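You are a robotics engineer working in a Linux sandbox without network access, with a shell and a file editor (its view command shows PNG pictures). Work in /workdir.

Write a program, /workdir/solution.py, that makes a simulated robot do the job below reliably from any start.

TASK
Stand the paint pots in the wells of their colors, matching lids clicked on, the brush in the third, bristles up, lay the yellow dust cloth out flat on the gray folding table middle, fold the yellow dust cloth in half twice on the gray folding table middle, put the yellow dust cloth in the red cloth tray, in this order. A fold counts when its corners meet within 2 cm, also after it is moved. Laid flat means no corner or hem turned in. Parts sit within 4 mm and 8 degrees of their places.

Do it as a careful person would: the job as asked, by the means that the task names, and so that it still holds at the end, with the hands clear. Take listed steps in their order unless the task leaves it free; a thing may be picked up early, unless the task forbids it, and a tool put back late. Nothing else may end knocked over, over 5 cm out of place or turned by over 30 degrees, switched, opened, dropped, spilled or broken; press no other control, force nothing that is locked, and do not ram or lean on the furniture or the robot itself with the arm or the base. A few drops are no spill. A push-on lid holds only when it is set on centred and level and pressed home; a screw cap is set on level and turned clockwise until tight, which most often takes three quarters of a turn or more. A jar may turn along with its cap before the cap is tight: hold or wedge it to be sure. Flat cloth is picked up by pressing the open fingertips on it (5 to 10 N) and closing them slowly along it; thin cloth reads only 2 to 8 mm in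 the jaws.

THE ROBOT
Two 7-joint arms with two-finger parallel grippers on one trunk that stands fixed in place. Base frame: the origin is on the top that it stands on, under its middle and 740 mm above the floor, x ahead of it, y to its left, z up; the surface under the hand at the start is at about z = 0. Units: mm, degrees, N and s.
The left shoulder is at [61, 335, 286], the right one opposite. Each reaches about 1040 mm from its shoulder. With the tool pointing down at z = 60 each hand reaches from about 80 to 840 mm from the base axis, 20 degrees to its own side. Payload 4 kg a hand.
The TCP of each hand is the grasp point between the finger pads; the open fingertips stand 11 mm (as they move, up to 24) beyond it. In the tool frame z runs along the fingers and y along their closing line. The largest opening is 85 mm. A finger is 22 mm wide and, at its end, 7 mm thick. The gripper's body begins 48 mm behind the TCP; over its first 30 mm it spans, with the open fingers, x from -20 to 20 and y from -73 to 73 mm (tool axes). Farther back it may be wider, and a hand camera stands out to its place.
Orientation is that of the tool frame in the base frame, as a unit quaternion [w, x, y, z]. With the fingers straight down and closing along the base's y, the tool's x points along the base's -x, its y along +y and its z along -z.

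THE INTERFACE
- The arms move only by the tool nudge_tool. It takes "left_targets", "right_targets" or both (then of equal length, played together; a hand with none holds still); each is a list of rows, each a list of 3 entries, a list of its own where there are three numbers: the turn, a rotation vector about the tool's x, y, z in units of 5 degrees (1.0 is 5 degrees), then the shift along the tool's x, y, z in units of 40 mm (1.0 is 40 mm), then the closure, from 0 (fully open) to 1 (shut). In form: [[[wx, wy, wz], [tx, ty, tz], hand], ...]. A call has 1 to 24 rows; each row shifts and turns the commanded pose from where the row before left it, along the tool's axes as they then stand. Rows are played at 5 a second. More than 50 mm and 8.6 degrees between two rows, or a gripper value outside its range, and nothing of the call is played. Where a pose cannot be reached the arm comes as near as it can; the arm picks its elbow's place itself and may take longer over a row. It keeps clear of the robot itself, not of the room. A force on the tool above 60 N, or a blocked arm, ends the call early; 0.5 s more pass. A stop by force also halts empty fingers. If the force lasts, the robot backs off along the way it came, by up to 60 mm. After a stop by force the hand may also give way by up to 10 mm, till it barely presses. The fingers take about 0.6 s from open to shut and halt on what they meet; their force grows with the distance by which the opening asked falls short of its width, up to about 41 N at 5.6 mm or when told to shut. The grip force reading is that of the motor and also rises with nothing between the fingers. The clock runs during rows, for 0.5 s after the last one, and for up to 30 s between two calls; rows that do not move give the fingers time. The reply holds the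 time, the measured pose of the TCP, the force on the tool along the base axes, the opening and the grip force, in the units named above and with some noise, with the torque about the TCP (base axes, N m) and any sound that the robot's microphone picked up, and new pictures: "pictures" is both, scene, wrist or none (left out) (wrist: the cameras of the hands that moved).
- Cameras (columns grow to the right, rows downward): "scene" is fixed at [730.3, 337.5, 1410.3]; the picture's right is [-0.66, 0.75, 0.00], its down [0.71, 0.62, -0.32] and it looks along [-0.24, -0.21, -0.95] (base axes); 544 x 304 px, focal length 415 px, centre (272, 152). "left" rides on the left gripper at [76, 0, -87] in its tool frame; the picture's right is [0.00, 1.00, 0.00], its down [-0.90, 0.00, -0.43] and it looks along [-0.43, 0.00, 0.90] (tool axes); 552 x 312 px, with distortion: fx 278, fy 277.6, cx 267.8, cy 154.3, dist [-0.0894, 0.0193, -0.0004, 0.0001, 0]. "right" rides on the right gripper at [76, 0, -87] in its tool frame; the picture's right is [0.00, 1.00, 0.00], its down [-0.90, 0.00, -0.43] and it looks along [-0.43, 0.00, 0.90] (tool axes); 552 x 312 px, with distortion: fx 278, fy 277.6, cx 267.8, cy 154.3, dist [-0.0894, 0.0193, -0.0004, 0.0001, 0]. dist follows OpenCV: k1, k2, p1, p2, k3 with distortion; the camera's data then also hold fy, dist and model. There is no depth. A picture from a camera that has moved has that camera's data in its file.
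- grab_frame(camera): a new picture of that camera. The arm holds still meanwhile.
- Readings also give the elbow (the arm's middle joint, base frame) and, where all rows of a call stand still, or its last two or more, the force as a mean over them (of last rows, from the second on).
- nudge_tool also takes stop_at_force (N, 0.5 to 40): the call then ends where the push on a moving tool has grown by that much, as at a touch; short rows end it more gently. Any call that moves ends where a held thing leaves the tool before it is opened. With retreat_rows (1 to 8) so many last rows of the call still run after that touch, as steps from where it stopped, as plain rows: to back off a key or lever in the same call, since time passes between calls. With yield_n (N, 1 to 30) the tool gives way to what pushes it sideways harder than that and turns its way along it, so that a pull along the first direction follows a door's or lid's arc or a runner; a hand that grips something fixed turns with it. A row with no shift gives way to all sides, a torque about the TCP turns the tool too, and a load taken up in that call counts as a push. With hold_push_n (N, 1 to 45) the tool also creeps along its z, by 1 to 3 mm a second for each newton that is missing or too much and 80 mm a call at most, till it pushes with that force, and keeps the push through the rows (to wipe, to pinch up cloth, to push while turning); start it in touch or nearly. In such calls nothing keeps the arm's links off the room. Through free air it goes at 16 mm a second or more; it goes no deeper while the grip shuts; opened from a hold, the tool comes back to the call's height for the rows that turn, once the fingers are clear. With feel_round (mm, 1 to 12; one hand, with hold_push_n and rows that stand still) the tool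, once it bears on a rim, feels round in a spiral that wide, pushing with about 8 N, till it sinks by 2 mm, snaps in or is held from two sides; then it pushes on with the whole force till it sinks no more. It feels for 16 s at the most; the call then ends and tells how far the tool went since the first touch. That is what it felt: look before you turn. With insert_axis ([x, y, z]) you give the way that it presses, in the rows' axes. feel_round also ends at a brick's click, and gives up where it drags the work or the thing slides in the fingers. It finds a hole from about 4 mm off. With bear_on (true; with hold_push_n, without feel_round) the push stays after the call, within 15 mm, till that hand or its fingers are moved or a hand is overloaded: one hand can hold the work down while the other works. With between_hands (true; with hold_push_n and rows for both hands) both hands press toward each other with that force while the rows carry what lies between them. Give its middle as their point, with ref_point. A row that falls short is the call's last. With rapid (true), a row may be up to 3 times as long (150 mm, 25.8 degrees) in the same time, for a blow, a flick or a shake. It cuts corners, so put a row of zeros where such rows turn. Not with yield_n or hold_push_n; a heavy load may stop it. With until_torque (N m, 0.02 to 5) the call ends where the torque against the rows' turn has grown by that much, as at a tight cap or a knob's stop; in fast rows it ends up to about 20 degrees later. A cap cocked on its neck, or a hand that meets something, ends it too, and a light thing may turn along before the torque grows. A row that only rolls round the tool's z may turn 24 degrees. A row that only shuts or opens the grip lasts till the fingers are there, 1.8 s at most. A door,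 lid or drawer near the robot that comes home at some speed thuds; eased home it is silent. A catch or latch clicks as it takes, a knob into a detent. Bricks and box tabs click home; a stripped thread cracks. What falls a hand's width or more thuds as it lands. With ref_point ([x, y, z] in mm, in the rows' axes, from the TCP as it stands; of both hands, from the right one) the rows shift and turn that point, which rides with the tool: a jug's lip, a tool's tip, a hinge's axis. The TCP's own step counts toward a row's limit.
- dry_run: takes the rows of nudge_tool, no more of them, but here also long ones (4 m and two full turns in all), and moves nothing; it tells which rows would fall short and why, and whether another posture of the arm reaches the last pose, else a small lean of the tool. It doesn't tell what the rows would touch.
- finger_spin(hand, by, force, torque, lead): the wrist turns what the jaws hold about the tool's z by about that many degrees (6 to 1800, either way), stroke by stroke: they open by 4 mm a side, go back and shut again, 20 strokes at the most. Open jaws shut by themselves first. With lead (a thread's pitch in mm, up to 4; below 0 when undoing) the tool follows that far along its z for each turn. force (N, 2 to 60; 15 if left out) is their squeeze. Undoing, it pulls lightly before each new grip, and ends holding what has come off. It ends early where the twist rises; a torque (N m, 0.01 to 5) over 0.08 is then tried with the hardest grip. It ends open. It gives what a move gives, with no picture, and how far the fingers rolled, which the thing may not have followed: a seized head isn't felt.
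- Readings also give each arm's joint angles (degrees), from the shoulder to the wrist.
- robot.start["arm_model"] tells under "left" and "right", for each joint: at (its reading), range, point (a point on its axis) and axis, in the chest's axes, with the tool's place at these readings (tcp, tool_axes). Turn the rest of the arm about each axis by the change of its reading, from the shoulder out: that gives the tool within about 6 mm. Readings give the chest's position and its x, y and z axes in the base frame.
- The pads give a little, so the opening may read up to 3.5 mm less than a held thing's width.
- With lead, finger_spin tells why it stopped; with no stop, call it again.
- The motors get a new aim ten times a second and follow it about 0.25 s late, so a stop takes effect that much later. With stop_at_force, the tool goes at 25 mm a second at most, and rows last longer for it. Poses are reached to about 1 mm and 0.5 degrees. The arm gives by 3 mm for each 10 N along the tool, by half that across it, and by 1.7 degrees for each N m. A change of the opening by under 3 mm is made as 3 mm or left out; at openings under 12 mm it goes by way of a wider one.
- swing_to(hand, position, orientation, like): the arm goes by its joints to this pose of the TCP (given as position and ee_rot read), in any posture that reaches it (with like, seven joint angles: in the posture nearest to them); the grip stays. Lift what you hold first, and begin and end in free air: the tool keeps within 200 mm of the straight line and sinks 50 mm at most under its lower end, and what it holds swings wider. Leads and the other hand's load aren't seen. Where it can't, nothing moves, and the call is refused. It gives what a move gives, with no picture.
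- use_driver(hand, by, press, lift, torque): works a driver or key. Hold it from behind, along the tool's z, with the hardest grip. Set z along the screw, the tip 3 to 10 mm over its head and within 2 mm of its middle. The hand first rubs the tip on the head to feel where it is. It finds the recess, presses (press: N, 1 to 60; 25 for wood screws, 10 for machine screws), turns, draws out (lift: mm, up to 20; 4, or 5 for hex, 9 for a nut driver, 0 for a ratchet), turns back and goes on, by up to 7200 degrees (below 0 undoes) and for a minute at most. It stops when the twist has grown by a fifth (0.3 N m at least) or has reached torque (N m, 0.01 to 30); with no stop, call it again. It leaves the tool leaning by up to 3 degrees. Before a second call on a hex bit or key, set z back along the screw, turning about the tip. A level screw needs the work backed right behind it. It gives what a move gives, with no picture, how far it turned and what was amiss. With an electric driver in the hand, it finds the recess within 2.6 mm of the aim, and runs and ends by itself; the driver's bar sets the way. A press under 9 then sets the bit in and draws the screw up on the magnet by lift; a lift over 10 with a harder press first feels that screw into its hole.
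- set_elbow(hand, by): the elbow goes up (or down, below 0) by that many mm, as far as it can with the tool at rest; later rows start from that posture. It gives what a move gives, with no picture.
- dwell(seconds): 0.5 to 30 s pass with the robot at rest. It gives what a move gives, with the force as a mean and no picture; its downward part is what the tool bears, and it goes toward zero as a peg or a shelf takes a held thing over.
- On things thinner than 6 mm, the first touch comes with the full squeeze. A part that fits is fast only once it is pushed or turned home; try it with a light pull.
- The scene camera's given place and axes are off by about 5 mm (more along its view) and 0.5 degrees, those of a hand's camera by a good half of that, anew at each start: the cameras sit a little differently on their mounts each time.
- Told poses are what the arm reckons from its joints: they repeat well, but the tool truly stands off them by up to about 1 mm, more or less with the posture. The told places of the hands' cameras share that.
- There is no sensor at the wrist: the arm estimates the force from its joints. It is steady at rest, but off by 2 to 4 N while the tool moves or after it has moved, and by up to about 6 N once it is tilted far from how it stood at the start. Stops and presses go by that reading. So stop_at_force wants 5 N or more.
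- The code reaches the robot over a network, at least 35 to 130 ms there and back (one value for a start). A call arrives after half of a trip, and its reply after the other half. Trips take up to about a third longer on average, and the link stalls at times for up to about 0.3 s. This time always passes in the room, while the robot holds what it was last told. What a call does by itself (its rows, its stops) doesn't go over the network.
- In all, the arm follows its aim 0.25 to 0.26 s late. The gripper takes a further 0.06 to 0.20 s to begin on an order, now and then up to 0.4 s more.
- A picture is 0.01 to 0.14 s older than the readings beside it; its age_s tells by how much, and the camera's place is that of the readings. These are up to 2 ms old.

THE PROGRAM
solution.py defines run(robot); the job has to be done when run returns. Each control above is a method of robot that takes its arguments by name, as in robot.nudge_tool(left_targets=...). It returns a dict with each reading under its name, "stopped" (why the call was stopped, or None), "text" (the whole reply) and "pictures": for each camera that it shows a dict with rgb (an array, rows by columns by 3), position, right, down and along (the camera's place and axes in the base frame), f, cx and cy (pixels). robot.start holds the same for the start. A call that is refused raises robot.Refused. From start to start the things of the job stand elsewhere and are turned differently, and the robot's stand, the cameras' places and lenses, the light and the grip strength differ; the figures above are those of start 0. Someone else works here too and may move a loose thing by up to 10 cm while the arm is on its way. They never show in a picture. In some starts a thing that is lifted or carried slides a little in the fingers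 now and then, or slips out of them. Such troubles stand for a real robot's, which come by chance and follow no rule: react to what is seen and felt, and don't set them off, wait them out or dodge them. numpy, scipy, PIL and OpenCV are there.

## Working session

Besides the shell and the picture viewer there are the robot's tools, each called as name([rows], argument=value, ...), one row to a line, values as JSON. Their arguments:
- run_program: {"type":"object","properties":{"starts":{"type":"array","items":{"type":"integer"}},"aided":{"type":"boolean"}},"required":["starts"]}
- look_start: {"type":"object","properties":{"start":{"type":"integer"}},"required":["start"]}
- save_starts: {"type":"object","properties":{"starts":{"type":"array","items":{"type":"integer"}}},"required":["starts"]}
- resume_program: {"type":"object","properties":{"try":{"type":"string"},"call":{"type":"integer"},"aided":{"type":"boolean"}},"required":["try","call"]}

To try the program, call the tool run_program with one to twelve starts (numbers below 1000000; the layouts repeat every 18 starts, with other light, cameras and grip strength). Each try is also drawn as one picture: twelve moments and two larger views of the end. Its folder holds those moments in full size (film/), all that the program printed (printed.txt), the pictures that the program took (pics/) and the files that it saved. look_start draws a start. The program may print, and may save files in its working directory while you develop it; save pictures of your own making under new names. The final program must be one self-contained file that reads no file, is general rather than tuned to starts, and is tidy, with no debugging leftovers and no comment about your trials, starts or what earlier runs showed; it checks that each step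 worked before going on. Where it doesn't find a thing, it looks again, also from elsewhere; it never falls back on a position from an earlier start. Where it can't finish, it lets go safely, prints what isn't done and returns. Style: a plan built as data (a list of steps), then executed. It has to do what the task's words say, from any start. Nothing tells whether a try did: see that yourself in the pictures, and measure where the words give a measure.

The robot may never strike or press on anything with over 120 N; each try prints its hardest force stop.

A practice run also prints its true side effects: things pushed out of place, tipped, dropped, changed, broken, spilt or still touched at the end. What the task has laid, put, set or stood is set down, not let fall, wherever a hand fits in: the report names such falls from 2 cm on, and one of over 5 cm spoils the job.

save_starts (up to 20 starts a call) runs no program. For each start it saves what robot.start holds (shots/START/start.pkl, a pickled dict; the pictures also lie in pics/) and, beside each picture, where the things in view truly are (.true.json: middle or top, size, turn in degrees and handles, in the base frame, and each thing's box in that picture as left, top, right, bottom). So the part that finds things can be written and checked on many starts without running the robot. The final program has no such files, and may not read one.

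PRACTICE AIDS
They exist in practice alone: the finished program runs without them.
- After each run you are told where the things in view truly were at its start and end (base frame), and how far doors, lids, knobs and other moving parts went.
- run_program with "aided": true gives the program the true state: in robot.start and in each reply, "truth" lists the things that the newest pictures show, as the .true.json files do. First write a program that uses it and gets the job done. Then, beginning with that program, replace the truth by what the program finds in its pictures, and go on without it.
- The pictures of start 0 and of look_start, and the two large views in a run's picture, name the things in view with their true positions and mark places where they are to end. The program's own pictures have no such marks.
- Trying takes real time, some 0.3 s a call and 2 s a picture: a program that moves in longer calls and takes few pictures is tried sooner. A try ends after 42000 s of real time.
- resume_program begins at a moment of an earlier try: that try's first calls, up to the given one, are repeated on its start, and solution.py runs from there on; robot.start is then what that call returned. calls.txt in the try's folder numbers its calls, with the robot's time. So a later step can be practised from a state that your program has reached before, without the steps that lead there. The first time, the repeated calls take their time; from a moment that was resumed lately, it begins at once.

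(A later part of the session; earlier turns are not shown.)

```bash
cd /workdir && wc -l src/*.py && cat build.sh ev.sh
```

```text
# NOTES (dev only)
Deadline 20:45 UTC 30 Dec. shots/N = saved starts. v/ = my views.
   254 src/a_core.py
   346 src/b_plan.py
   183 src/c_sight.py
   280 src/d_things.py
    58 src/dev.py
    72 src/dev2.py
   375 src/e_parts.py
   135 src/f_sheet.py
   341 src/g_cloth.py
   258 src/h_work.py
    63 src/i_main.py
    94 src/x1.py
   126 src/x10.py
    83 src/x11.py
    77 src/x2.py
   127 src/x3.py
    85 src/x4.py
   135 src/x5.py
   183 src/x6.py
    17 src/x7.py
     5 src/x8.py
   127 src/x9.py
  3424 total
#!/bin/bash
# usage: build.sh [extra files...]
cd /workdir; cat src/[a-z]_*.py "$@" > solution.py; python3 -c "import ast;ast.parse(open('solution.py').read())"
#!/bin/bash
# ev.sh RUN [starts]: condensed events
run=$1; shift
for d in ${@:-$(ls -d runs/${run}_start* | grep -v '\.' | sed 's/.*start//' | sort -n)}; do echo "== $d (L$((d%18))) $(grep VARIANT runs/${run}_start$d/log.txt | cut -c9-)"; grep -E "^(${EVS:-EV}|PRINT|CRASH)" runs/${run}_start$d/log.txt | sed 's/^EV //' | cut -c1-${W:-190}; done
```

```bash
cd /workdir && cat src/g_cloth.py
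```

```text
# ---------------------------------------------------------------- handling the cloth
# Most moves with the cloth are of one kind: pinch it, let it hang, glide it onto the table and let go.
# Held by two corners it spreads out. Held by the ends of its middle line it falls in half, corner on corner.

MIDDLE_SIZE = 400.0
ROBOT_BLOCKS = [block((0, 0), (0, 0), 50, 60), block((0, 0), (42, 0), 32, 110),
                block((61, 335), (61, 335), 54, 300), block((61, -335), (61, -335), 54, 300)]


@dataclasses.dataclass
class Grip:
    """A place to pinch: the fingers close along the heading, give or take the play in degrees."""
    xy: np.ndarray
    heading: float
    opening: float
    play: float = 0.0
    height: float = 2.0
    upright: float = 12.0       # the lean that costs one
    slant: float = None         # at a corner: from the heading to the line that halves the corner


@dataclasses.dataclass
class Hold:
    """How the cloth hangs from its grips, and how it is to lie behind them when it has landed."""
    grips: list
    span: float                 # between the hands
    drop: float                 # from the fingertips down to the hem
    lead: float                 # of the cloth ahead of the hands
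    width: float
    body: float = None          # held by an edge or a corner: the heading from there into the cloth
    lean: tuple = (0.0,)        # of the fingers, in the last keys
    bias: float = 0.0           # of the pinches, forward
    stray: float = 25.0         # the cost of landing wholly outside the table's middle
    nearest: float = 0.0        # the least x that is sought for the middle of the landed cloth
    then: object = None         # from a flight to the holds that may come next, the likeliest first
    after: object = None        # from a flight to the further cost of how it leaves the cloth

    @property
    def length(self):
        return self.drop + self.lead

    @property
    def glide(self):
        """Rows of distance ahead and height of the fingertips that lay the cloth out behind them, hem first."""
        drop = self.drop
        return np.array([(0, drop + 18), (70, drop - 22), (drop / 2 + 58, drop / 2), (drop + 14, 32), (drop + 36, 18)])


class Lay(Hold):
    """A hold by an edge. Its glide ends straight down, so that the held hem lands ahead, and with a stroke onward."""
    OVER, SLANT = 28.0, -4.0

    @property
    def length(self):
        return self.drop + self.lead + 20

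    @property
    def glide(self):
        drop, end = self.drop, self.drop + 32
        return np.vstack([super().glide[:3], (drop + 10, self.OVER + 16), (end, self.OVER), (end + self.SLANT, 5), (end + 35, 5)])


@dataclasses.dataclass
class Flight:
    """A planned move: each hand's grip and its keys from the pinch on, and how the cloth lands."""
    cost: float
    hold: Hold
    grips: dict
    keys: dict
    course: float
    shape: np.ndarray           # the landed cloth's corners, the two by the hands first

    def part(self, first, last=None):
        return [keys[first:last] for keys in self.keys.values()]


class ClothHandler:
    """Plans and makes single moves with the cloth."""

    def __init__(self, scene):
        self.scene, self.body = scene, scene.body

    # ------------------------------------------------------------ planning

    @staticmethod
    def pinch_ways(hand, grip):
        """The ways down onto a grip, with their costs."""
        ways, costs = [], []
        for turn in (0.0, -grip.play, grip.play)[:3 if grip.play else 1]:
            for yaw in hand.yaws(grip.xy, grip.heading + 90 + turn):
                for lean in (0, -4, 4, -10, 10, -20, 20):
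                    low = tip_pose(grip.xy + heading(yaw) * lean * 0.4, grip.height + abs(lean) * 0.17, yaw,
                                   heading(yaw) * lean, grip.opening)
                    ways.append([moved(low, dz=SAFE_HEIGHT), moved(low, dz=40), low])
                    costs.append((turn / 15) ** 2 + (lean / grip.upright) ** 2)
        return np.array(ways), np.array(costs)

    def pinches(self, grips, keep=3):
        """The cheapest ways to take the grips, no two alike in their wrists' turns: (cost, {hand: (grip, pose)})."""
        body, found = self.body, []
        for hands in itertools.permutations(body.hands):
            options = [self.pinch_ways(hand, grip) for hand, grip in zip(hands, grips)]
            options += [(np.array([[body.rest_pose(hands[1])] * 3]), 0.0)] * (2 - len(grips))
            trials = [Rehearsal(hand, ways, body.blocks(), steps=1) for hand, (ways, _) in zip(hands, options)]
            costs = [trial.cost + extra for trial, (_, extra) in zip(trials, options)]
            picks = np.array(list(itertools.product(*[np.argsort(cost)[:10] for cost in costs])))
            gaps = gap_between(trials[0].balls[picks[:, 0]], COARSE_RADII, trials[1].balls[picks[:, 1]], COARSE_RADII)
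            total = sum(cost[pick] for cost, pick in zip(costs, picks.T)) + 2 * squeeze(gaps.min(1), 10, 45)
            seen = []
            for i in np.argsort(total):
                lows = np.array([trial.ways[pick, -1] for trial, pick in zip(trials, picks[i])])
                if total[i] < FORBIDDEN and all(abs(lows[:, 3] - other).max() > 90 for other in seen):
                    seen.append(lows[:, 3])
                    found.append((float(total[i]), dict(zip(hands, zip(grips, lows)))))
        return sorted(found, key=lambda option: option[0])[:keep]

    def ease(self, grips):
        """The cost of taking these grips."""
        return min([FORBIDDEN] + [cost for cost, _ in self.pinches(grips, 1)])

    def outside(self, corners):
        """The share of a rectangle that lies outside the table's middle."""
        u, v = (share.reshape(-1, 1) for share in np.meshgrid(*[np.linspace(0.03, 0.97, 12)] * 2))
        points = corners[..., :1, :] + u * (corners[..., 1:2, :] - corners[..., :1, :]) \
            + v * (corners[..., 3:, :] - corners[..., :1, :])
        return np.clip((abs(points - self.scene.middle).max(-1) - MIDDLE_SIZE / 2) / 24 + 0.5, 0, 1).mean(-1)

    def room(self, points):
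        """How far these places on the table are from the robot and from all that stands there."""
        return plan_gap(points, np.array(ROBOT_BLOCKS + self.body.things())).min(-1)

    def landings(self, hold):
        """Places to land the cloth on: rows of cost, the hands' last x and y, and their course; and the cloth's corners."""
        shifts = np.array([(x, y) for x in range(-40, 161, 20) for y in range(-120, 121, 30)], float)
        centres = np.maximum(self.scene.middle, (hold.nearest, -math.inf)) + shifts
        swept = np.array([(u, v) for u in np.linspace(-hold.glide[-1, 0], hold.lead + 10, 9)
                          for v in np.linspace(-0.5, 0.5, 9) * hold.width])
        rows, corners = [], []
        for course in range(-180, 180, 15):
            ends = centres + heading(course) * (hold.length / 2 - hold.lead)
            shapes = centres[:, None] + rectangle((0, 0), course, hold.length, hold.width)
            cost = hold.stray * self.outside(shapes) + (shifts ** 2).sum(1) / 130 ** 2 \
                + 2 * squeeze(self.room(ends[:, None] + spun(swept, course)).min(1), 4, 25)
            best = np.argsort(cost)[[0, 1, 2, 4, 7, 11, 17, 25]]
            rows.append(np.c_[cost[best], ends[best], np.full(len(best), course)]), corners.append(shapes[best])
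        rows, corners = np.vstack(rows), np.vstack(corners)
        return rows[rows[:, 0] < FORBIDDEN], corners[rows[:, 0] < FORBIDDEN]

    @staticmethod
    def ways(hold, taken, ends, courses):
        """For each landing, each hand's keys from the pinch to the end of the glide, and how far the cloth turns."""
        glide, places = hold.glide, np.array([grip.xy for grip, _ in taken.values()])
        centre = places.mean(0)
        line = bearing(places[0] - places[-1]) if len(places) == 2 else hold.body + 90
        if hold.body is None:
            turns = wrap(courses - line - 90, 180)
        else:
            ahead = line + 90 + 180 * (abs(wrap(line + 90 - hold.body)) < 90)
            turns = wrap(courses - ahead)
        onward, before = (np.array([heading(angle) for angle in angles]) for angles in (courses, courses - turns))
        shares = np.r_[0, 0, 0.33, 0.67, [1] * (1 + len(glide))]
        ways = {}
        for (hand, (grip, low)), side in zip(taken.items(), (1, -1) if len(places) == 2 else (0,)):
            half = np.array([[heading(line + turn * share) * side for share in shares] for turn in turns])
            keys = np.zeros(half.shape[:2] + (7,))
            keys[:, :, :2] = centre + (ends - onward * glide[-1, 0] - centre)[:, None] * shares[:, None] + half * hold.span / 2
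            keys[:, 5:, :2] += onward[:, None] * glide[:, :1]
            keys[:, 0, :2] = grip.xy
            keys[:, :, 2] = np.r_[max(min(110.0, hold.drop / 2), tip_of(low)[2]), [hold.drop + 45] * 4, glide[:, 1]]
            twist = 0.0
            if grip.slant is not None:
                twist = wrap(bearing(-heading(line) * side - heading(ahead)) - grip.heading - grip.slant)
            keys[:, :, 3] = low[3] + turns[:, None] * shares + twist * np.r_[0, 0.5, [1] * (3 + len(glide))]
            ways[hand] = keys
        wishes = onward[:, None] * np.r_[[0] * (len(shares) - len(hold.lean)), hold.lean][:, None]
        leans = easy_leans({hand: keys[:, :, :3].reshape(-1, 3) for hand, keys in ways.items()}, wishes.reshape(-1, 2))
        for hand, (grip, low) in taken.items():
            keys = ways[hand]
            keys[:, :, 4:6] = leans[hand].reshape(wishes.shape)
            keys[:, 0, 4:6] = (keys[:, 0, 4:6] + low[4:6]) / 2
            ways[hand] = np.concatenate([np.tile(low, (len(turns), 1, 1)), by_tips(keys)], 1)
            ways[hand][:, :2, :2] += before[:, None] * hold.bias
        return ways, turns

    def flights(self, hold):
        """The flights that can be made with a hold, the easiest first."""
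        pinches = self.pinches(hold.grips)
        rows, shapes = self.landings(hold) if pinches else ((), ())
        flights = []
        for cost, taken in pinches if len(rows) else ():
            ways, turns = self.ways(hold, taken, rows[:, 1:3], rows[:, 3])
            total = cost + rows[:, 0] + (turns / 120) ** 2
            easy = np.ones(len(rows), bool)
            for hand, keys in ways.items():
                azimuth = np.degrees(np.arctan2(*(keys[:, :, 1::-1] - hand.model.shoulder[1::-1]).transpose(2, 0, 1)))
                easy &= abs(keys[:, :, 3] - azimuth).max(1) < 185
            picks = np.flatnonzero(easy)[np.argsort(total[easy])[:48]]
            strains = self.body.rate({hand: keys[picks] for hand, keys in ways.items()}) if len(picks) else ()
            flights += [(Flight(total[i] + strain, hold, {hand: grip for hand, (grip, _) in taken.items()},
                                {hand: keys[i] for hand, keys in ways.items()}, rows[i, 3], shapes[i]), strain)
                        for i, strain in zip(picks, strains)]
        flights.sort(key=lambda pair: pair[0].cost)
        for flight, strain in flights[:3] if flights and flights[0][0].cost >= FORBIDDEN else ():
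            eased, flight.keys = self.body.polish(flight.keys, np.r_[[0.02] * (len(hold.glide) + 4), 0.1, 0.3])
            flight.cost += eased - strain
        return sorted((flight for flight, _ in flights if flight.cost < FORBIDDEN), key=lambda flight: flight.cost)

    def plan(self, hold):
        """The best flight for a hold, with a view to the move that is to follow it; or None."""
        tried = []
        for flight in self.flights(hold):
            if flight.cost >= min([FORBIDDEN] + [other.cost - 0.3 for other in tried]) or len(tried) == 16:
                break
            if all(abs(flight.shape - other.shape).max() > 45 for other in tried):
                flight.cost += hold.after(flight) if hold.after else 0
                if hold.then:
                    flight.cost += min(FORBIDDEN / 2, max(self.ease(following.grips) for following in hold.then(flight)))
                tried.append(flight)
        tried.sort(key=lambda flight: flight.cost)
        for flight in tried[:4]:
            if not hold.then or flight.cost < FORBIDDEN / 2 and self.flights(hold.then(flight)[0]):
                return flight
            flight.cost = max(flight.cost, FORBIDDEN / 2)
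        return tried[0] if tried else None

    # ------------------------------------------------------------ moving

    def touch_down(self, lows, force):
        """Sets the fingertips on the cloth in these poses; a hand with none keeps out of the way."""
        body = self.body
        body.travel({hand: moved(lows[hand], dz=SAFE_HEIGHT) if hand in lows else body.rest_pose(hand) for hand in body.hands})
        body.play_out(Path(*lows).to(*[moved(low, dz=14) for low in lows.values()])
                      .to(*[moved(low, dz=1) for low in lows.values()], rows=2))
        body.play(Path(*lows).wait(4), hold_push_n=force)

    def slide_jaws(self, hands, openings, force, stroke=(0.0, 0.0)):
        """Opens or closes the fingers step by step while their tips stay pressed on the cloth."""
        path, step = Path(*hands), np.array(stroke) / len(openings)
        for opening in openings:
            path.to(*[moved(p, step, 0.6 * (tip_reach(opening) - tip_reach(p[6])), opening) for p in path.ends()])
        self.body.play(path.wait(2) if step.any() else path, hold_push_n=force)

    def pinch(self, flight, force):
        """Pinches the cloth up and lifts it a little; gives the thickness in each of the hold's grips."""
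        hands, opening = list(flight.keys), flight.hold.grips[0].opening
        self.touch_down({hand: keys[0] for hand, keys in flight.keys.items()}, force)
        self.slide_jaws(hands, [*np.linspace(opening, 14, round(opening / 16))[1:], 0.0], force)
        self.body.play_out(Path(*hands).up(28, speed=60))
        return np.array([hand.opening for hand in hands])

    def put_back(self, flight):
        """Undoes a pinch: the fingers draw the cloth flat again as they open."""
        hands, opening = list(flight.keys), flight.hold.grips[0].opening
        self.body.play_out(Path(*hands).up(-27, speed=60))
        self.body.play(Path(*hands).wait(2), hold_push_n=6)
        self.slide_jaws(hands, np.linspace(14, min(FULL_OPEN, opening + 2), round(opening / 14)), 6)
        self.body.play_out(Path(*hands).up(30, speed=90))

    def hang(self, flight):
        """Lifts the pinched cloth and draws the hands apart; where it is taut early, the rest of the flight is narrowed."""
        hands, wide = list(flight.keys), [keys[2] for keys in flight.keys.values()]
        slack = max(0.0, flight.hold.span - apart(flight.hold.grips[0].xy, flight.hold.grips[-1].xy))
        line = unit((tip_of(wide[0]) - tip_of(wide[-1]))[:2])
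        near = [[moved(p, -side * line * slack / 2)] for p, side in zip(wide, (1, -1))]
        self.body.play_out(Path(*hands).through(flight.part(1, 2), 130).through(near, 190).wait(1))
        if slack > 8 and self.body.play(Path(*hands).to(*wide, speed=14), stop_at_force=12):
            short = flight.hold.span - apart(*[tip_of(hand.pose) for hand in hands]) + 8
            first, second = flight.part(2)
            lines = (first - second)[:, :2] / np.linalg.norm((first - second)[:, :2], axis=1, keepdims=True)
            first[:, :2] -= lines * short / 2
            second[:, :2] += lines * short / 2

    def glide(self, flight):
        """Lets the pinched cloth hang, and lays it out behind the hands."""
        hands = list(flight.keys)
        self.hang(flight)
        self.body.play_out(Path(*hands).through(flight.part(2, 7), 190).wait(4))
        self.body.play_out(Path(*hands).through(flight.part(7, 9), 150).through(flight.part(9, 11), 90))

    def let_go(self, flight):
        """Lets go of a crease and draws the fingers off it."""
        path = Path(*flight.keys).grip(36, 2).wait(1)
        self.body.play_out(path.to(*[moved(p, heading(flight.course) * 40, 30) for p in path.ends()], speed=80).up(70))

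    def set_down(self, flight):
        """Lands the held hem. The fingers open, pressed on it, as they stroke onward, and so draw the pinches flat."""
        hands, landed = list(flight.keys), [moved(keys[-2], dz=np.linalg.norm(keys[-2, 4:6]) * 0.17) for keys in flight.keys.values()]
        self.body.play_out(Path(*hands).to(*landed, speed=60).wait(1))
        self.body.play(Path(*hands).wait(3), hold_push_n=7)
        self.slide_jaws(hands, np.linspace(12, 44, 5), 7, heading(flight.course) * np.diff(flight.hold.glide[-2:, 0]))
        self.body.play_out(Path(*hands).up(30, speed=90).up(70))

    def pat(self, spots, outward, height=2.0):
        """Presses a crease flat with the shut fingertips, spot after spot, with their broad side outward."""
        body, options = self.body, []
        for hand in body.hands:
            ways, costs = [], []
            for yaw, lean, aside in itertools.product(hand.yaws(spots[0], bearing(outward) + 90), (0, -10, 10, -20, 20), (0, -5, 5)):
                lows = [tip_pose(spot, height + abs(aside) * 0.19, yaw, outward * lean + across(outward) * aside)
                        for spot in (spots[0], spots[-1])]
                ways.append([moved(lows[0], dz=SAFE_HEIGHT), *lows, moved(lows[1], dz=SAFE_HEIGHT)])
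                costs.append((lean / 14) ** 2 + (aside / 4) ** 2)
            costs = body.rate({hand: np.array(ways)}) + costs
            options.append((costs.min() + (hand is body.right), hand, ways[np.argmin(costs)]))
        cost, hand, way = min(options, key=lambda option: option[0])
        if cost >= FORBIDDEN:
            for part in np.array_split(spots, 2) if len(spots) > 2 else ():
                self.pat(part, outward, height)
            return
        body.travel({other: way[0] if other is hand else body.rest_pose(other) for other in body.hands})
        path = Path(hand)
        for low in np.linspace(way[1], way[2], len(spots)):
            body.play_out(path.to(moved(low, dz=20)).to(moved(low, dz=3), speed=50))
            body.play(Path(hand).wait(5), hold_push_n=14)
            path = Path(hand).to(moved(low, dz=20))
        body.play_out(path.up(80))

    def drag(self, corners, goal):
        """Slides a folded cloth, with the open fingertips pressed on its middle, till its corners lie at the goal."""
        hand, start, end = self.body.left, corners.mean(0), goal.mean(0)
        diagonal = bearing(corners[3] - corners[1])
        shares, ways, costs = np.linspace(0, 1, 7), [], []
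        least = wrap(bearing(goal[3] - goal[1]) - diagonal)
        for bow, late, yaw, lean, whole in itertools.product((0, 0.12, -0.1, -0.2), (0.0, 0.35), hand.yaws(start, diagonal, 45),
                                                             (0, -8, 8, -16, 16), (least, least + 360)[:1 + (least < -90)]):
            places = start + np.outer(shares, end - start) + np.outer(np.sin(np.pi * shares ** 0.7), across(end - start) * bow)
            turns = whole * np.clip((shares - late) / 0.6, 0, 1)
            room = self.room(np.array([place + spun(corners - start, turn) for place, turn in zip(places, turns)]))
            ways.append([pose(place, 7 + abs(lean) * 0.17, yaw + turn, heading(yaw + turn) * lean, 80) for place, turn in zip(places, turns)])
            costs.append(abs(bow) * 8 + abs(lean) / 4 + late + abs(whole) / 90 + abs(wrap(yaw - diagonal - 90, 180)) / 20
                         + 3 * np.minimum(squeeze(room[1:].min(), 0, 30), 20))
        ways = by_tips(ways)
        costs = self.body.rate({hand: ways}) + costs
        if costs.min() >= FORBIDDEN:
            raise Trouble("no way to slide the cloth")
        way = ways[np.argmin(costs)]
        self.touch_down({hand: way[0]}, 9)
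        self.body.play(Path(hand).through([way[1:] + np.eye(7)[2] * (hand.aim[2] - way[0, 2])], 90).wait(1), hold_push_n=9)
        self.body.play_out(Path(hand).up(30, speed=80).up(70))
```

```bash
cd /workdir && cat src/h_work.py
```

```text
# ---------------------------------------------------------------- the steps with the cloth
# A folded cloth's outline is kept in one order. Folded once: an open corner, the two ends of the crease, the other open
# corner. Folded twice: the second crease's open end, the cloth's centre, the first crease's ends, the corners that meet.

HALF, QUARTER = np.array([274.0, 167.0]), np.array([168.0, 139.0])


def ordered(quad, like):
    """The corners of a four-sided figure in the order of those of a like one."""
    orders = [np.roll(quad[::step], shift, 0) for step in (1, -1) for shift in range(4)]
    return min(orders, key=lambda order: ((order - order.mean(0) - like + like.mean(0)) ** 2).sum())


class ClothWork:
    """Spreading, folding and stowing the cloth; each step ends with a look at what it has done."""
    BIAS = (-3.0, 0.0)
    SECOND_LEAN = (-12, -24, -34, -38, -38, -38, -38)
    OVERHANG, FACE_LEAN, TRAY_LEAN = 34.0, 70.0, 25.0

    def __init__(self, scene):
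        self.scene, self.body, self.handler = scene, scene.body, ClothHandler(scene)
        self.near, self.corners, self.first_fold = None, None, None
        self.loose = None                                   # where the top layer of a folded cloth can be taken
        self.misses = 0
        self.random = np.random.default_rng(0)

    def see(self, height, corners=None, z=2.0):
        """The cloth from above, whole if it can be had; it is sought all over the table if need be."""
        body, scene, yaw = self.body, self.scene, 0.0
        if corners is not None:
            self.near, yaw = corners.mean(0), np.clip(wrap(box_round(corners)[1] + 90, 180), -60, 60)
        if rows_between(body.right.aim, body.rest_pose(body.right)) > 0.5:
            body.travel({body.right: body.rest_pose(body.right)})
        spots, sheet = [spot[0] for spot in SURVEY + FURTHER], None
        for attempt in range(len(spots)):
            view = scene.look(self.near, height, yaw, ahead=0.17 * height)
            try:
                sheet = Sheet(view, self.near, z=z)
            except Trouble:
                self.near, height = np.array(spots[attempt], float), 500
                continue
            self.near = sheet.centre
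            if sheet.whole or attempt >= 3:
                return sheet
            height, yaw = min(height + 50, 560), (yaw, 30, -30)[attempt]
        raise Trouble("the cloth was not found")

    # ------------------------------------------------------------ spreading

    @staticmethod
    def corner_grip(corner, side):
        """The pinch near a corner that closes along its first or its second side."""
        along, turn = corner.sides[side], (1, -1)[side]
        angle = np.clip((corner.sides[1] - corner.sides[0]) % 360, 30, 90)
        depth = 30 + 12 / math.tan(math.radians(angle))
        return Grip(corner.xy + heading(along) * depth + heading(along + 90 * turn) * 12, along, 40, 15, slant=45 * turn)

    def edge_hold(self, grips, span, body):
        """The hold by two points of the cloth's edge. The wider they are apart, the less hangs below them."""
        length = min(np.prod(CLOTH) / (span + 29), CLOTH[0] + 10)
        return Lay(grips, span, length - 49, 30, max(span + 27, CLOTH[1] - 30), body, nearest=230,
                   then=lambda flight: [self.first_hold(flight.shape)])

    def corner_holds(self, sheet, luck):
        """Ways to hang the cloth by a hem or by one corner, each with its promise, the most promising first."""
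        holds = []
        for (worth, a, b, length), sides in itertools.product(sheet.hems(), ((1, 0), (0, 0), (1, 1))):
            grips, askew = [self.corner_grip(a, sides[0]), self.corner_grip(b, sides[1])], sides != (1, 0)
            holds.append((worth * 0.45 ** askew, self.edge_hold(grips, length - 29 - 18 * askew, bearing(b.xy - a.xy) + 90)))
        for corner, side in itertools.product(sheet.corners()[:6], (0, 1)):
            grip = self.corner_grip(corner, side)
            holds.append((0.005 + 0.03 * corner.trust,
                          Lay([grip], 0, math.hypot(*CLOTH) - 45, 30, 200, grip.heading + grip.slant, stray=3, nearest=280)))
        if sheet.folded and self.loose is not None:
            holds = [(worth / (1 + (apart(np.mean([grip.xy for grip in hold.grips], 0), self.loose) / 45) ** 4), hold)
                     for worth, hold in holds]
        return sorted(((worth * self.random.uniform(luck, 1), hold) for worth, hold in holds), key=lambda pair: -pair[0])

    def spread(self, sheet, luck):
        """Lifts the cloth and lays it down anew; gives its corners as they are meant to lie, or None."""
        handler, least, flight = self.handler, math.inf, None
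        for worth, hold in self.corner_holds(sheet, luck):
            doubt = -25 * math.log(worth + 1e-9)
            if doubt + 8 > least:
                break
            option = handler.plan(hold)
            if option and doubt + option.cost < least:
                least, flight = doubt + option.cost, option
        if not flight:
            raise Trouble("no corner of the cloth can be reached")
        if handler.pinch(flight, 9).min() < 1.9:
            return handler.put_back(flight)
        handler.glide(flight)
        handler.set_down(flight)
        return flight.shape

    def lay_flat(self):
        scene, shape = self.scene, None
        scene.heap = []
        self.near = scene.middle + (40, -30) if self.near is None else self.near
        scene.tray.find(scene.look(scene.tray.xy, 400, -20, ahead=60))
        for attempt in range(12):
            sheet = self.see(480, shape)
            if sheet.fits(CLOTH, *((8.5, 7) if attempt < 5 else (12, 8))) and self.handler.outside(sheet.quad()) < 0.3:
                self.first_fold = self.handler.plan(self.first_hold(sheet.quad()))
                if self.first_fold and self.first_fold.cost < FORBIDDEN / 2:
                    return
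            shape = self.spread(sheet, 1.0 if attempt < 2 and (shape is not None or not attempt) else 0.3)
        raise Trouble("the cloth does not come to lie flat")

    # ------------------------------------------------------------ folding

    @staticmethod
    def middle_hold(a, b, length, opening, inset=14, **how):
        """The hold by the two ends of a line across the middle of a cloth of this length."""
        line = unit(b - a)
        grips = [Grip(xy, bearing(line) + 90, opening, upright=7) for xy in (a + line * inset, b - line * inset)]
        return Hold(grips, apart(a, b) - 2 * inset - 2, (length - opening) / 2, opening / 2 - 4, apart(a, b), **how)

    def first_hold(self, corners):
        """The hold by the middles of the long sides."""
        def second_holds(flight):
            half = flight.shape[[3, 0, 1, 2]]
            return [self.second_hold(spun(half - half.mean(0), turn) + half.mean(0) - (abs(turn) * 1.5, 0)) for turn in (0, -5, 5)]

        corners = np.roll(corners, -int(apart(corners[1], corners[2]) > apart(corners[0], corners[1])), 0)
        opening, inset = ((40, 14), (46, 17), (36, 14))[self.misses % 3]
        return self.middle_hold(corners[:2].mean(0), corners[2:].mean(0), CLOTH[0], opening, inset,
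                                lean=(-15, -34, -38), bias=self.BIAS[0], then=second_holds)

    def second_hold(self, half, opening=FULL_OPEN, inset=14):
        """The hold by the middles of the open side and of the crease."""
        def turn_to_edge(flight):
            corners = self.landed_quarter(flight)
            return (wrap(120 - bearing(corners[3] - corners[1])) / 110) ** 2

        return self.middle_hold(half[[0, 3]].mean(0), half[1:3].mean(0), CLOTH[1], opening, inset,
                                lean=self.SECOND_LEAN, bias=self.BIAS[1], after=turn_to_edge)

    @staticmethod
    def landed_quarter(flight):
        open_end = flight.part(-1)[0][0]
        first = apart(open_end, flight.shape[0]) < apart(open_end, flight.shape[1])
        return flight.shape[[0, 1, 2, 3] if first else [1, 0, 3, 2]]

    def fold_once(self):
        flight = self.first_fold
        if self.handler.pinch(flight, 8).min() < 2.2:
            self.misses += 1
            self.handler.put_back(flight)
            raise Trouble("the middles of the cloth's sides could not be taken")
        self.handler.glide(flight)
        self.handler.let_go(flight)
        self.check_half(flight.shape[[3, 0, 1, 2]])

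    def check_half(self, corners):
        sheet = self.see(360, corners)
        self.corners = ordered(sheet.quad(), corners)
        self.loose = self.corners[[0, 3]].mean(0)
        if not sheet.fits(HALF, 12, 10):
            raise Trouble("the first fold is not true")

    def press_crease(self):
        a, b = self.corners[1:3]
        line, outward = unit(b - a), unit(a + b - self.corners[0] - self.corners[3])
        self.handler.pat(np.linspace(a + line * 13, b - line * 13, 10) - outward * 7, outward)
        self.check_half(self.corners)

    def take_both_layers(self):
        """Pinches the cloth that is folded once; the jaws' readings tell whether they hold both layers."""
        for opening, inset in ((85, 14), (85, 19), (54, 15), (76, 17)):
            flight = self.handler.plan(self.second_hold(self.corners, opening, inset))
            if flight:
                held = self.handler.pinch(flight, 10)
                if held.min() > 4.4 and held.max() < 9.5:
                    return flight
                self.handler.put_back(flight)
                self.check_half(self.corners)
        raise Trouble("both layers of the cloth could not be taken")

    def fold_again(self):
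        flight = self.take_both_layers()
        self.handler.glide(flight)
        self.handler.let_go(flight)
        sheet = self.see(260, flight.shape, 3)
        self.corners = ordered(sheet.quad(), self.landed_quarter(flight))
        self.loose = self.corners[3]
        if not sheet.fits(QUARTER, 18, 14):
            raise Trouble("the second fold is not true")

    # ------------------------------------------------------------ into the tray

    def slide_to_edge(self):
        """Slides the folded cloth till the corners that meet stand out over the table's left edge."""
        edge, shape = self.scene.middle[1] + HALF_TABLE[1], self.corners - self.corners[3]
        shape = spun(shape, 120 - bearing(-shape[1]))
        for short in (14, 0, 0, 0):
            goal = shape + (400, edge + self.OVERHANG - short)
            self.handler.drag(self.corners, goal)
            quad = ordered(self.see(260, goal, 3).quad(), goal)
            self.corners = spun(shape - shape[1], bearing(quad[0] - quad[1] + quad[3] - quad[2])
                                - bearing(shape[0] - shape[1] + shape[3] - shape[2])) + quad[1]
            if abs(self.corners[3, 1] - edge - self.OVERHANG) < 4:
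                return
        raise Trouble("the cloth did not come to the table's edge")

    def tray_flight(self):
        """The hand's keys from the grip on the corners that meet, over the table and down into the tray."""
        tray, corners, hand = self.scene.tray, self.corners, self.body.left
        outward = unit(corners[3] - corners[1])
        facing, edge = bearing(outward), self.scene.middle[1] + HALF_TABLE[1]
        grip = corners[3] - outward * (corners[3, 1] - edge - 11 * abs(outward[0]) - 4) / outward[1]
        drop, slant = apart(grip, corners[1]), wrap(facing - bearing(corners[3] - corners[2]))
        ways, costs = [], []
        for turn, side, hanging, landing in itertools.product(range(4), (-90, 90), (20, 32, 44), (self.TRAY_LEAN, 16)):
            yaw = tray.yaw + 90 * turn
            course = facing + wrap(yaw + slant - facing)
            ahead, slack = heading(course), (np.roll(tray.INSIDE, turn) - QUARTER) / 2
            end = tray.xy + ahead * (drop - math.hypot(*QUARTER) / 2) \
                - spun((slack - np.minimum(20, slack)) * np.sign(heading(slant)), yaw)
            rise = ((0, 4, self.FACE_LEAN), (5, 50, self.FACE_LEAN - 15), (50, 160, 40), (110, drop + 125, 20))
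            glide = ((drop + 26, drop + 125, hanging), (drop + 26, drop + 50, hanging), (drop - 6, drop + 2, hanging),
                     (drop / 2 - 16, drop / 2 + 4, (hanging + landing) / 2), (18, 38, landing), (0, 12, landing))
            ways.append([tip_pose(grip - outward * back, z, facing + side, -outward * lean) for back, z, lean in rise]
                        + [tip_pose(end - ahead * back, z, course + side, -ahead * lean) for back, z, lean in glide])
            costs.append(abs(hanging - 30) / 20 + (self.TRAY_LEAN - landing) / 2 + turn % 2)
        costs = self.body.rate({hand: np.array(ways)}) + costs
        if costs.min() >= FORBIDDEN:
            raise Trouble("no way into the tray")
        return np.array(ways[np.argmin(costs)]), outward

    def stow(self):
        body, hand, tray = self.body, self.body.left, self.scene.tray
        tray.find(self.scene.look(tray.xy, 400, -20, ahead=60))
        self.slide_to_edge()
        keys, outward = self.tray_flight()
        beside = moved(keys[0], outward * 55, opening=70)
        body.travel({hand: moved(beside, dz=135)})
        body.play_out(Path(hand).to(beside).to(moved(keys[0], opening=70), speed=70).wait(1))
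        body.play_out(Path(hand).grip(14, 4).grip(0).wait(2))
        if hand.opening < 2.5:
            body.play_out(Path(hand).grip(70, 3).to(beside, speed=70).up(135))
            raise Trouble("the fingers missed the folded cloth")
        body.play_out(Path(hand).through([keys[1:3]], 110).through([keys[3:5]], 190).through([keys[5:6]], 120).wait(5))
        body.play_out(Path(hand).through([keys[6:8]], 130).through([keys[8:]], 80).wait(1))
        axes, loose = axes_of(hand.aim), moved(hand.aim, opening=32)
        loose[:3] += axes[:, 1] * np.sign(axes[2, 1]) * 14
        body.play_out(Path(hand).to(loose, rows=3).wait(2))
        body.play_out(Path(hand).to(loose - np.r_[axes[:, 2] * 45, np.zeros(4)], speed=70).up(90))
        inside = rectangle(tray.xy, tray.yaw, *tray.INSIDE)
        quad = self.see(280, inside, tray.FLOOR + 3).quad()
        i = int(np.argmin([apart(corner, tip_of(keys[-1])) for corner in quad]))
        outward = unit(quad[i] - quad[i - 2])
        self.handler.pat(np.array([quad[i] - outward * depth for depth in (44, 29, 14)]), outward, tray.FLOOR + 5)
        if not self.see(280, inside, tray.FLOOR + 3).fits(QUARTER, 20, 20):
            raise Trouble("the cloth does not lie folded in the tray")
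```

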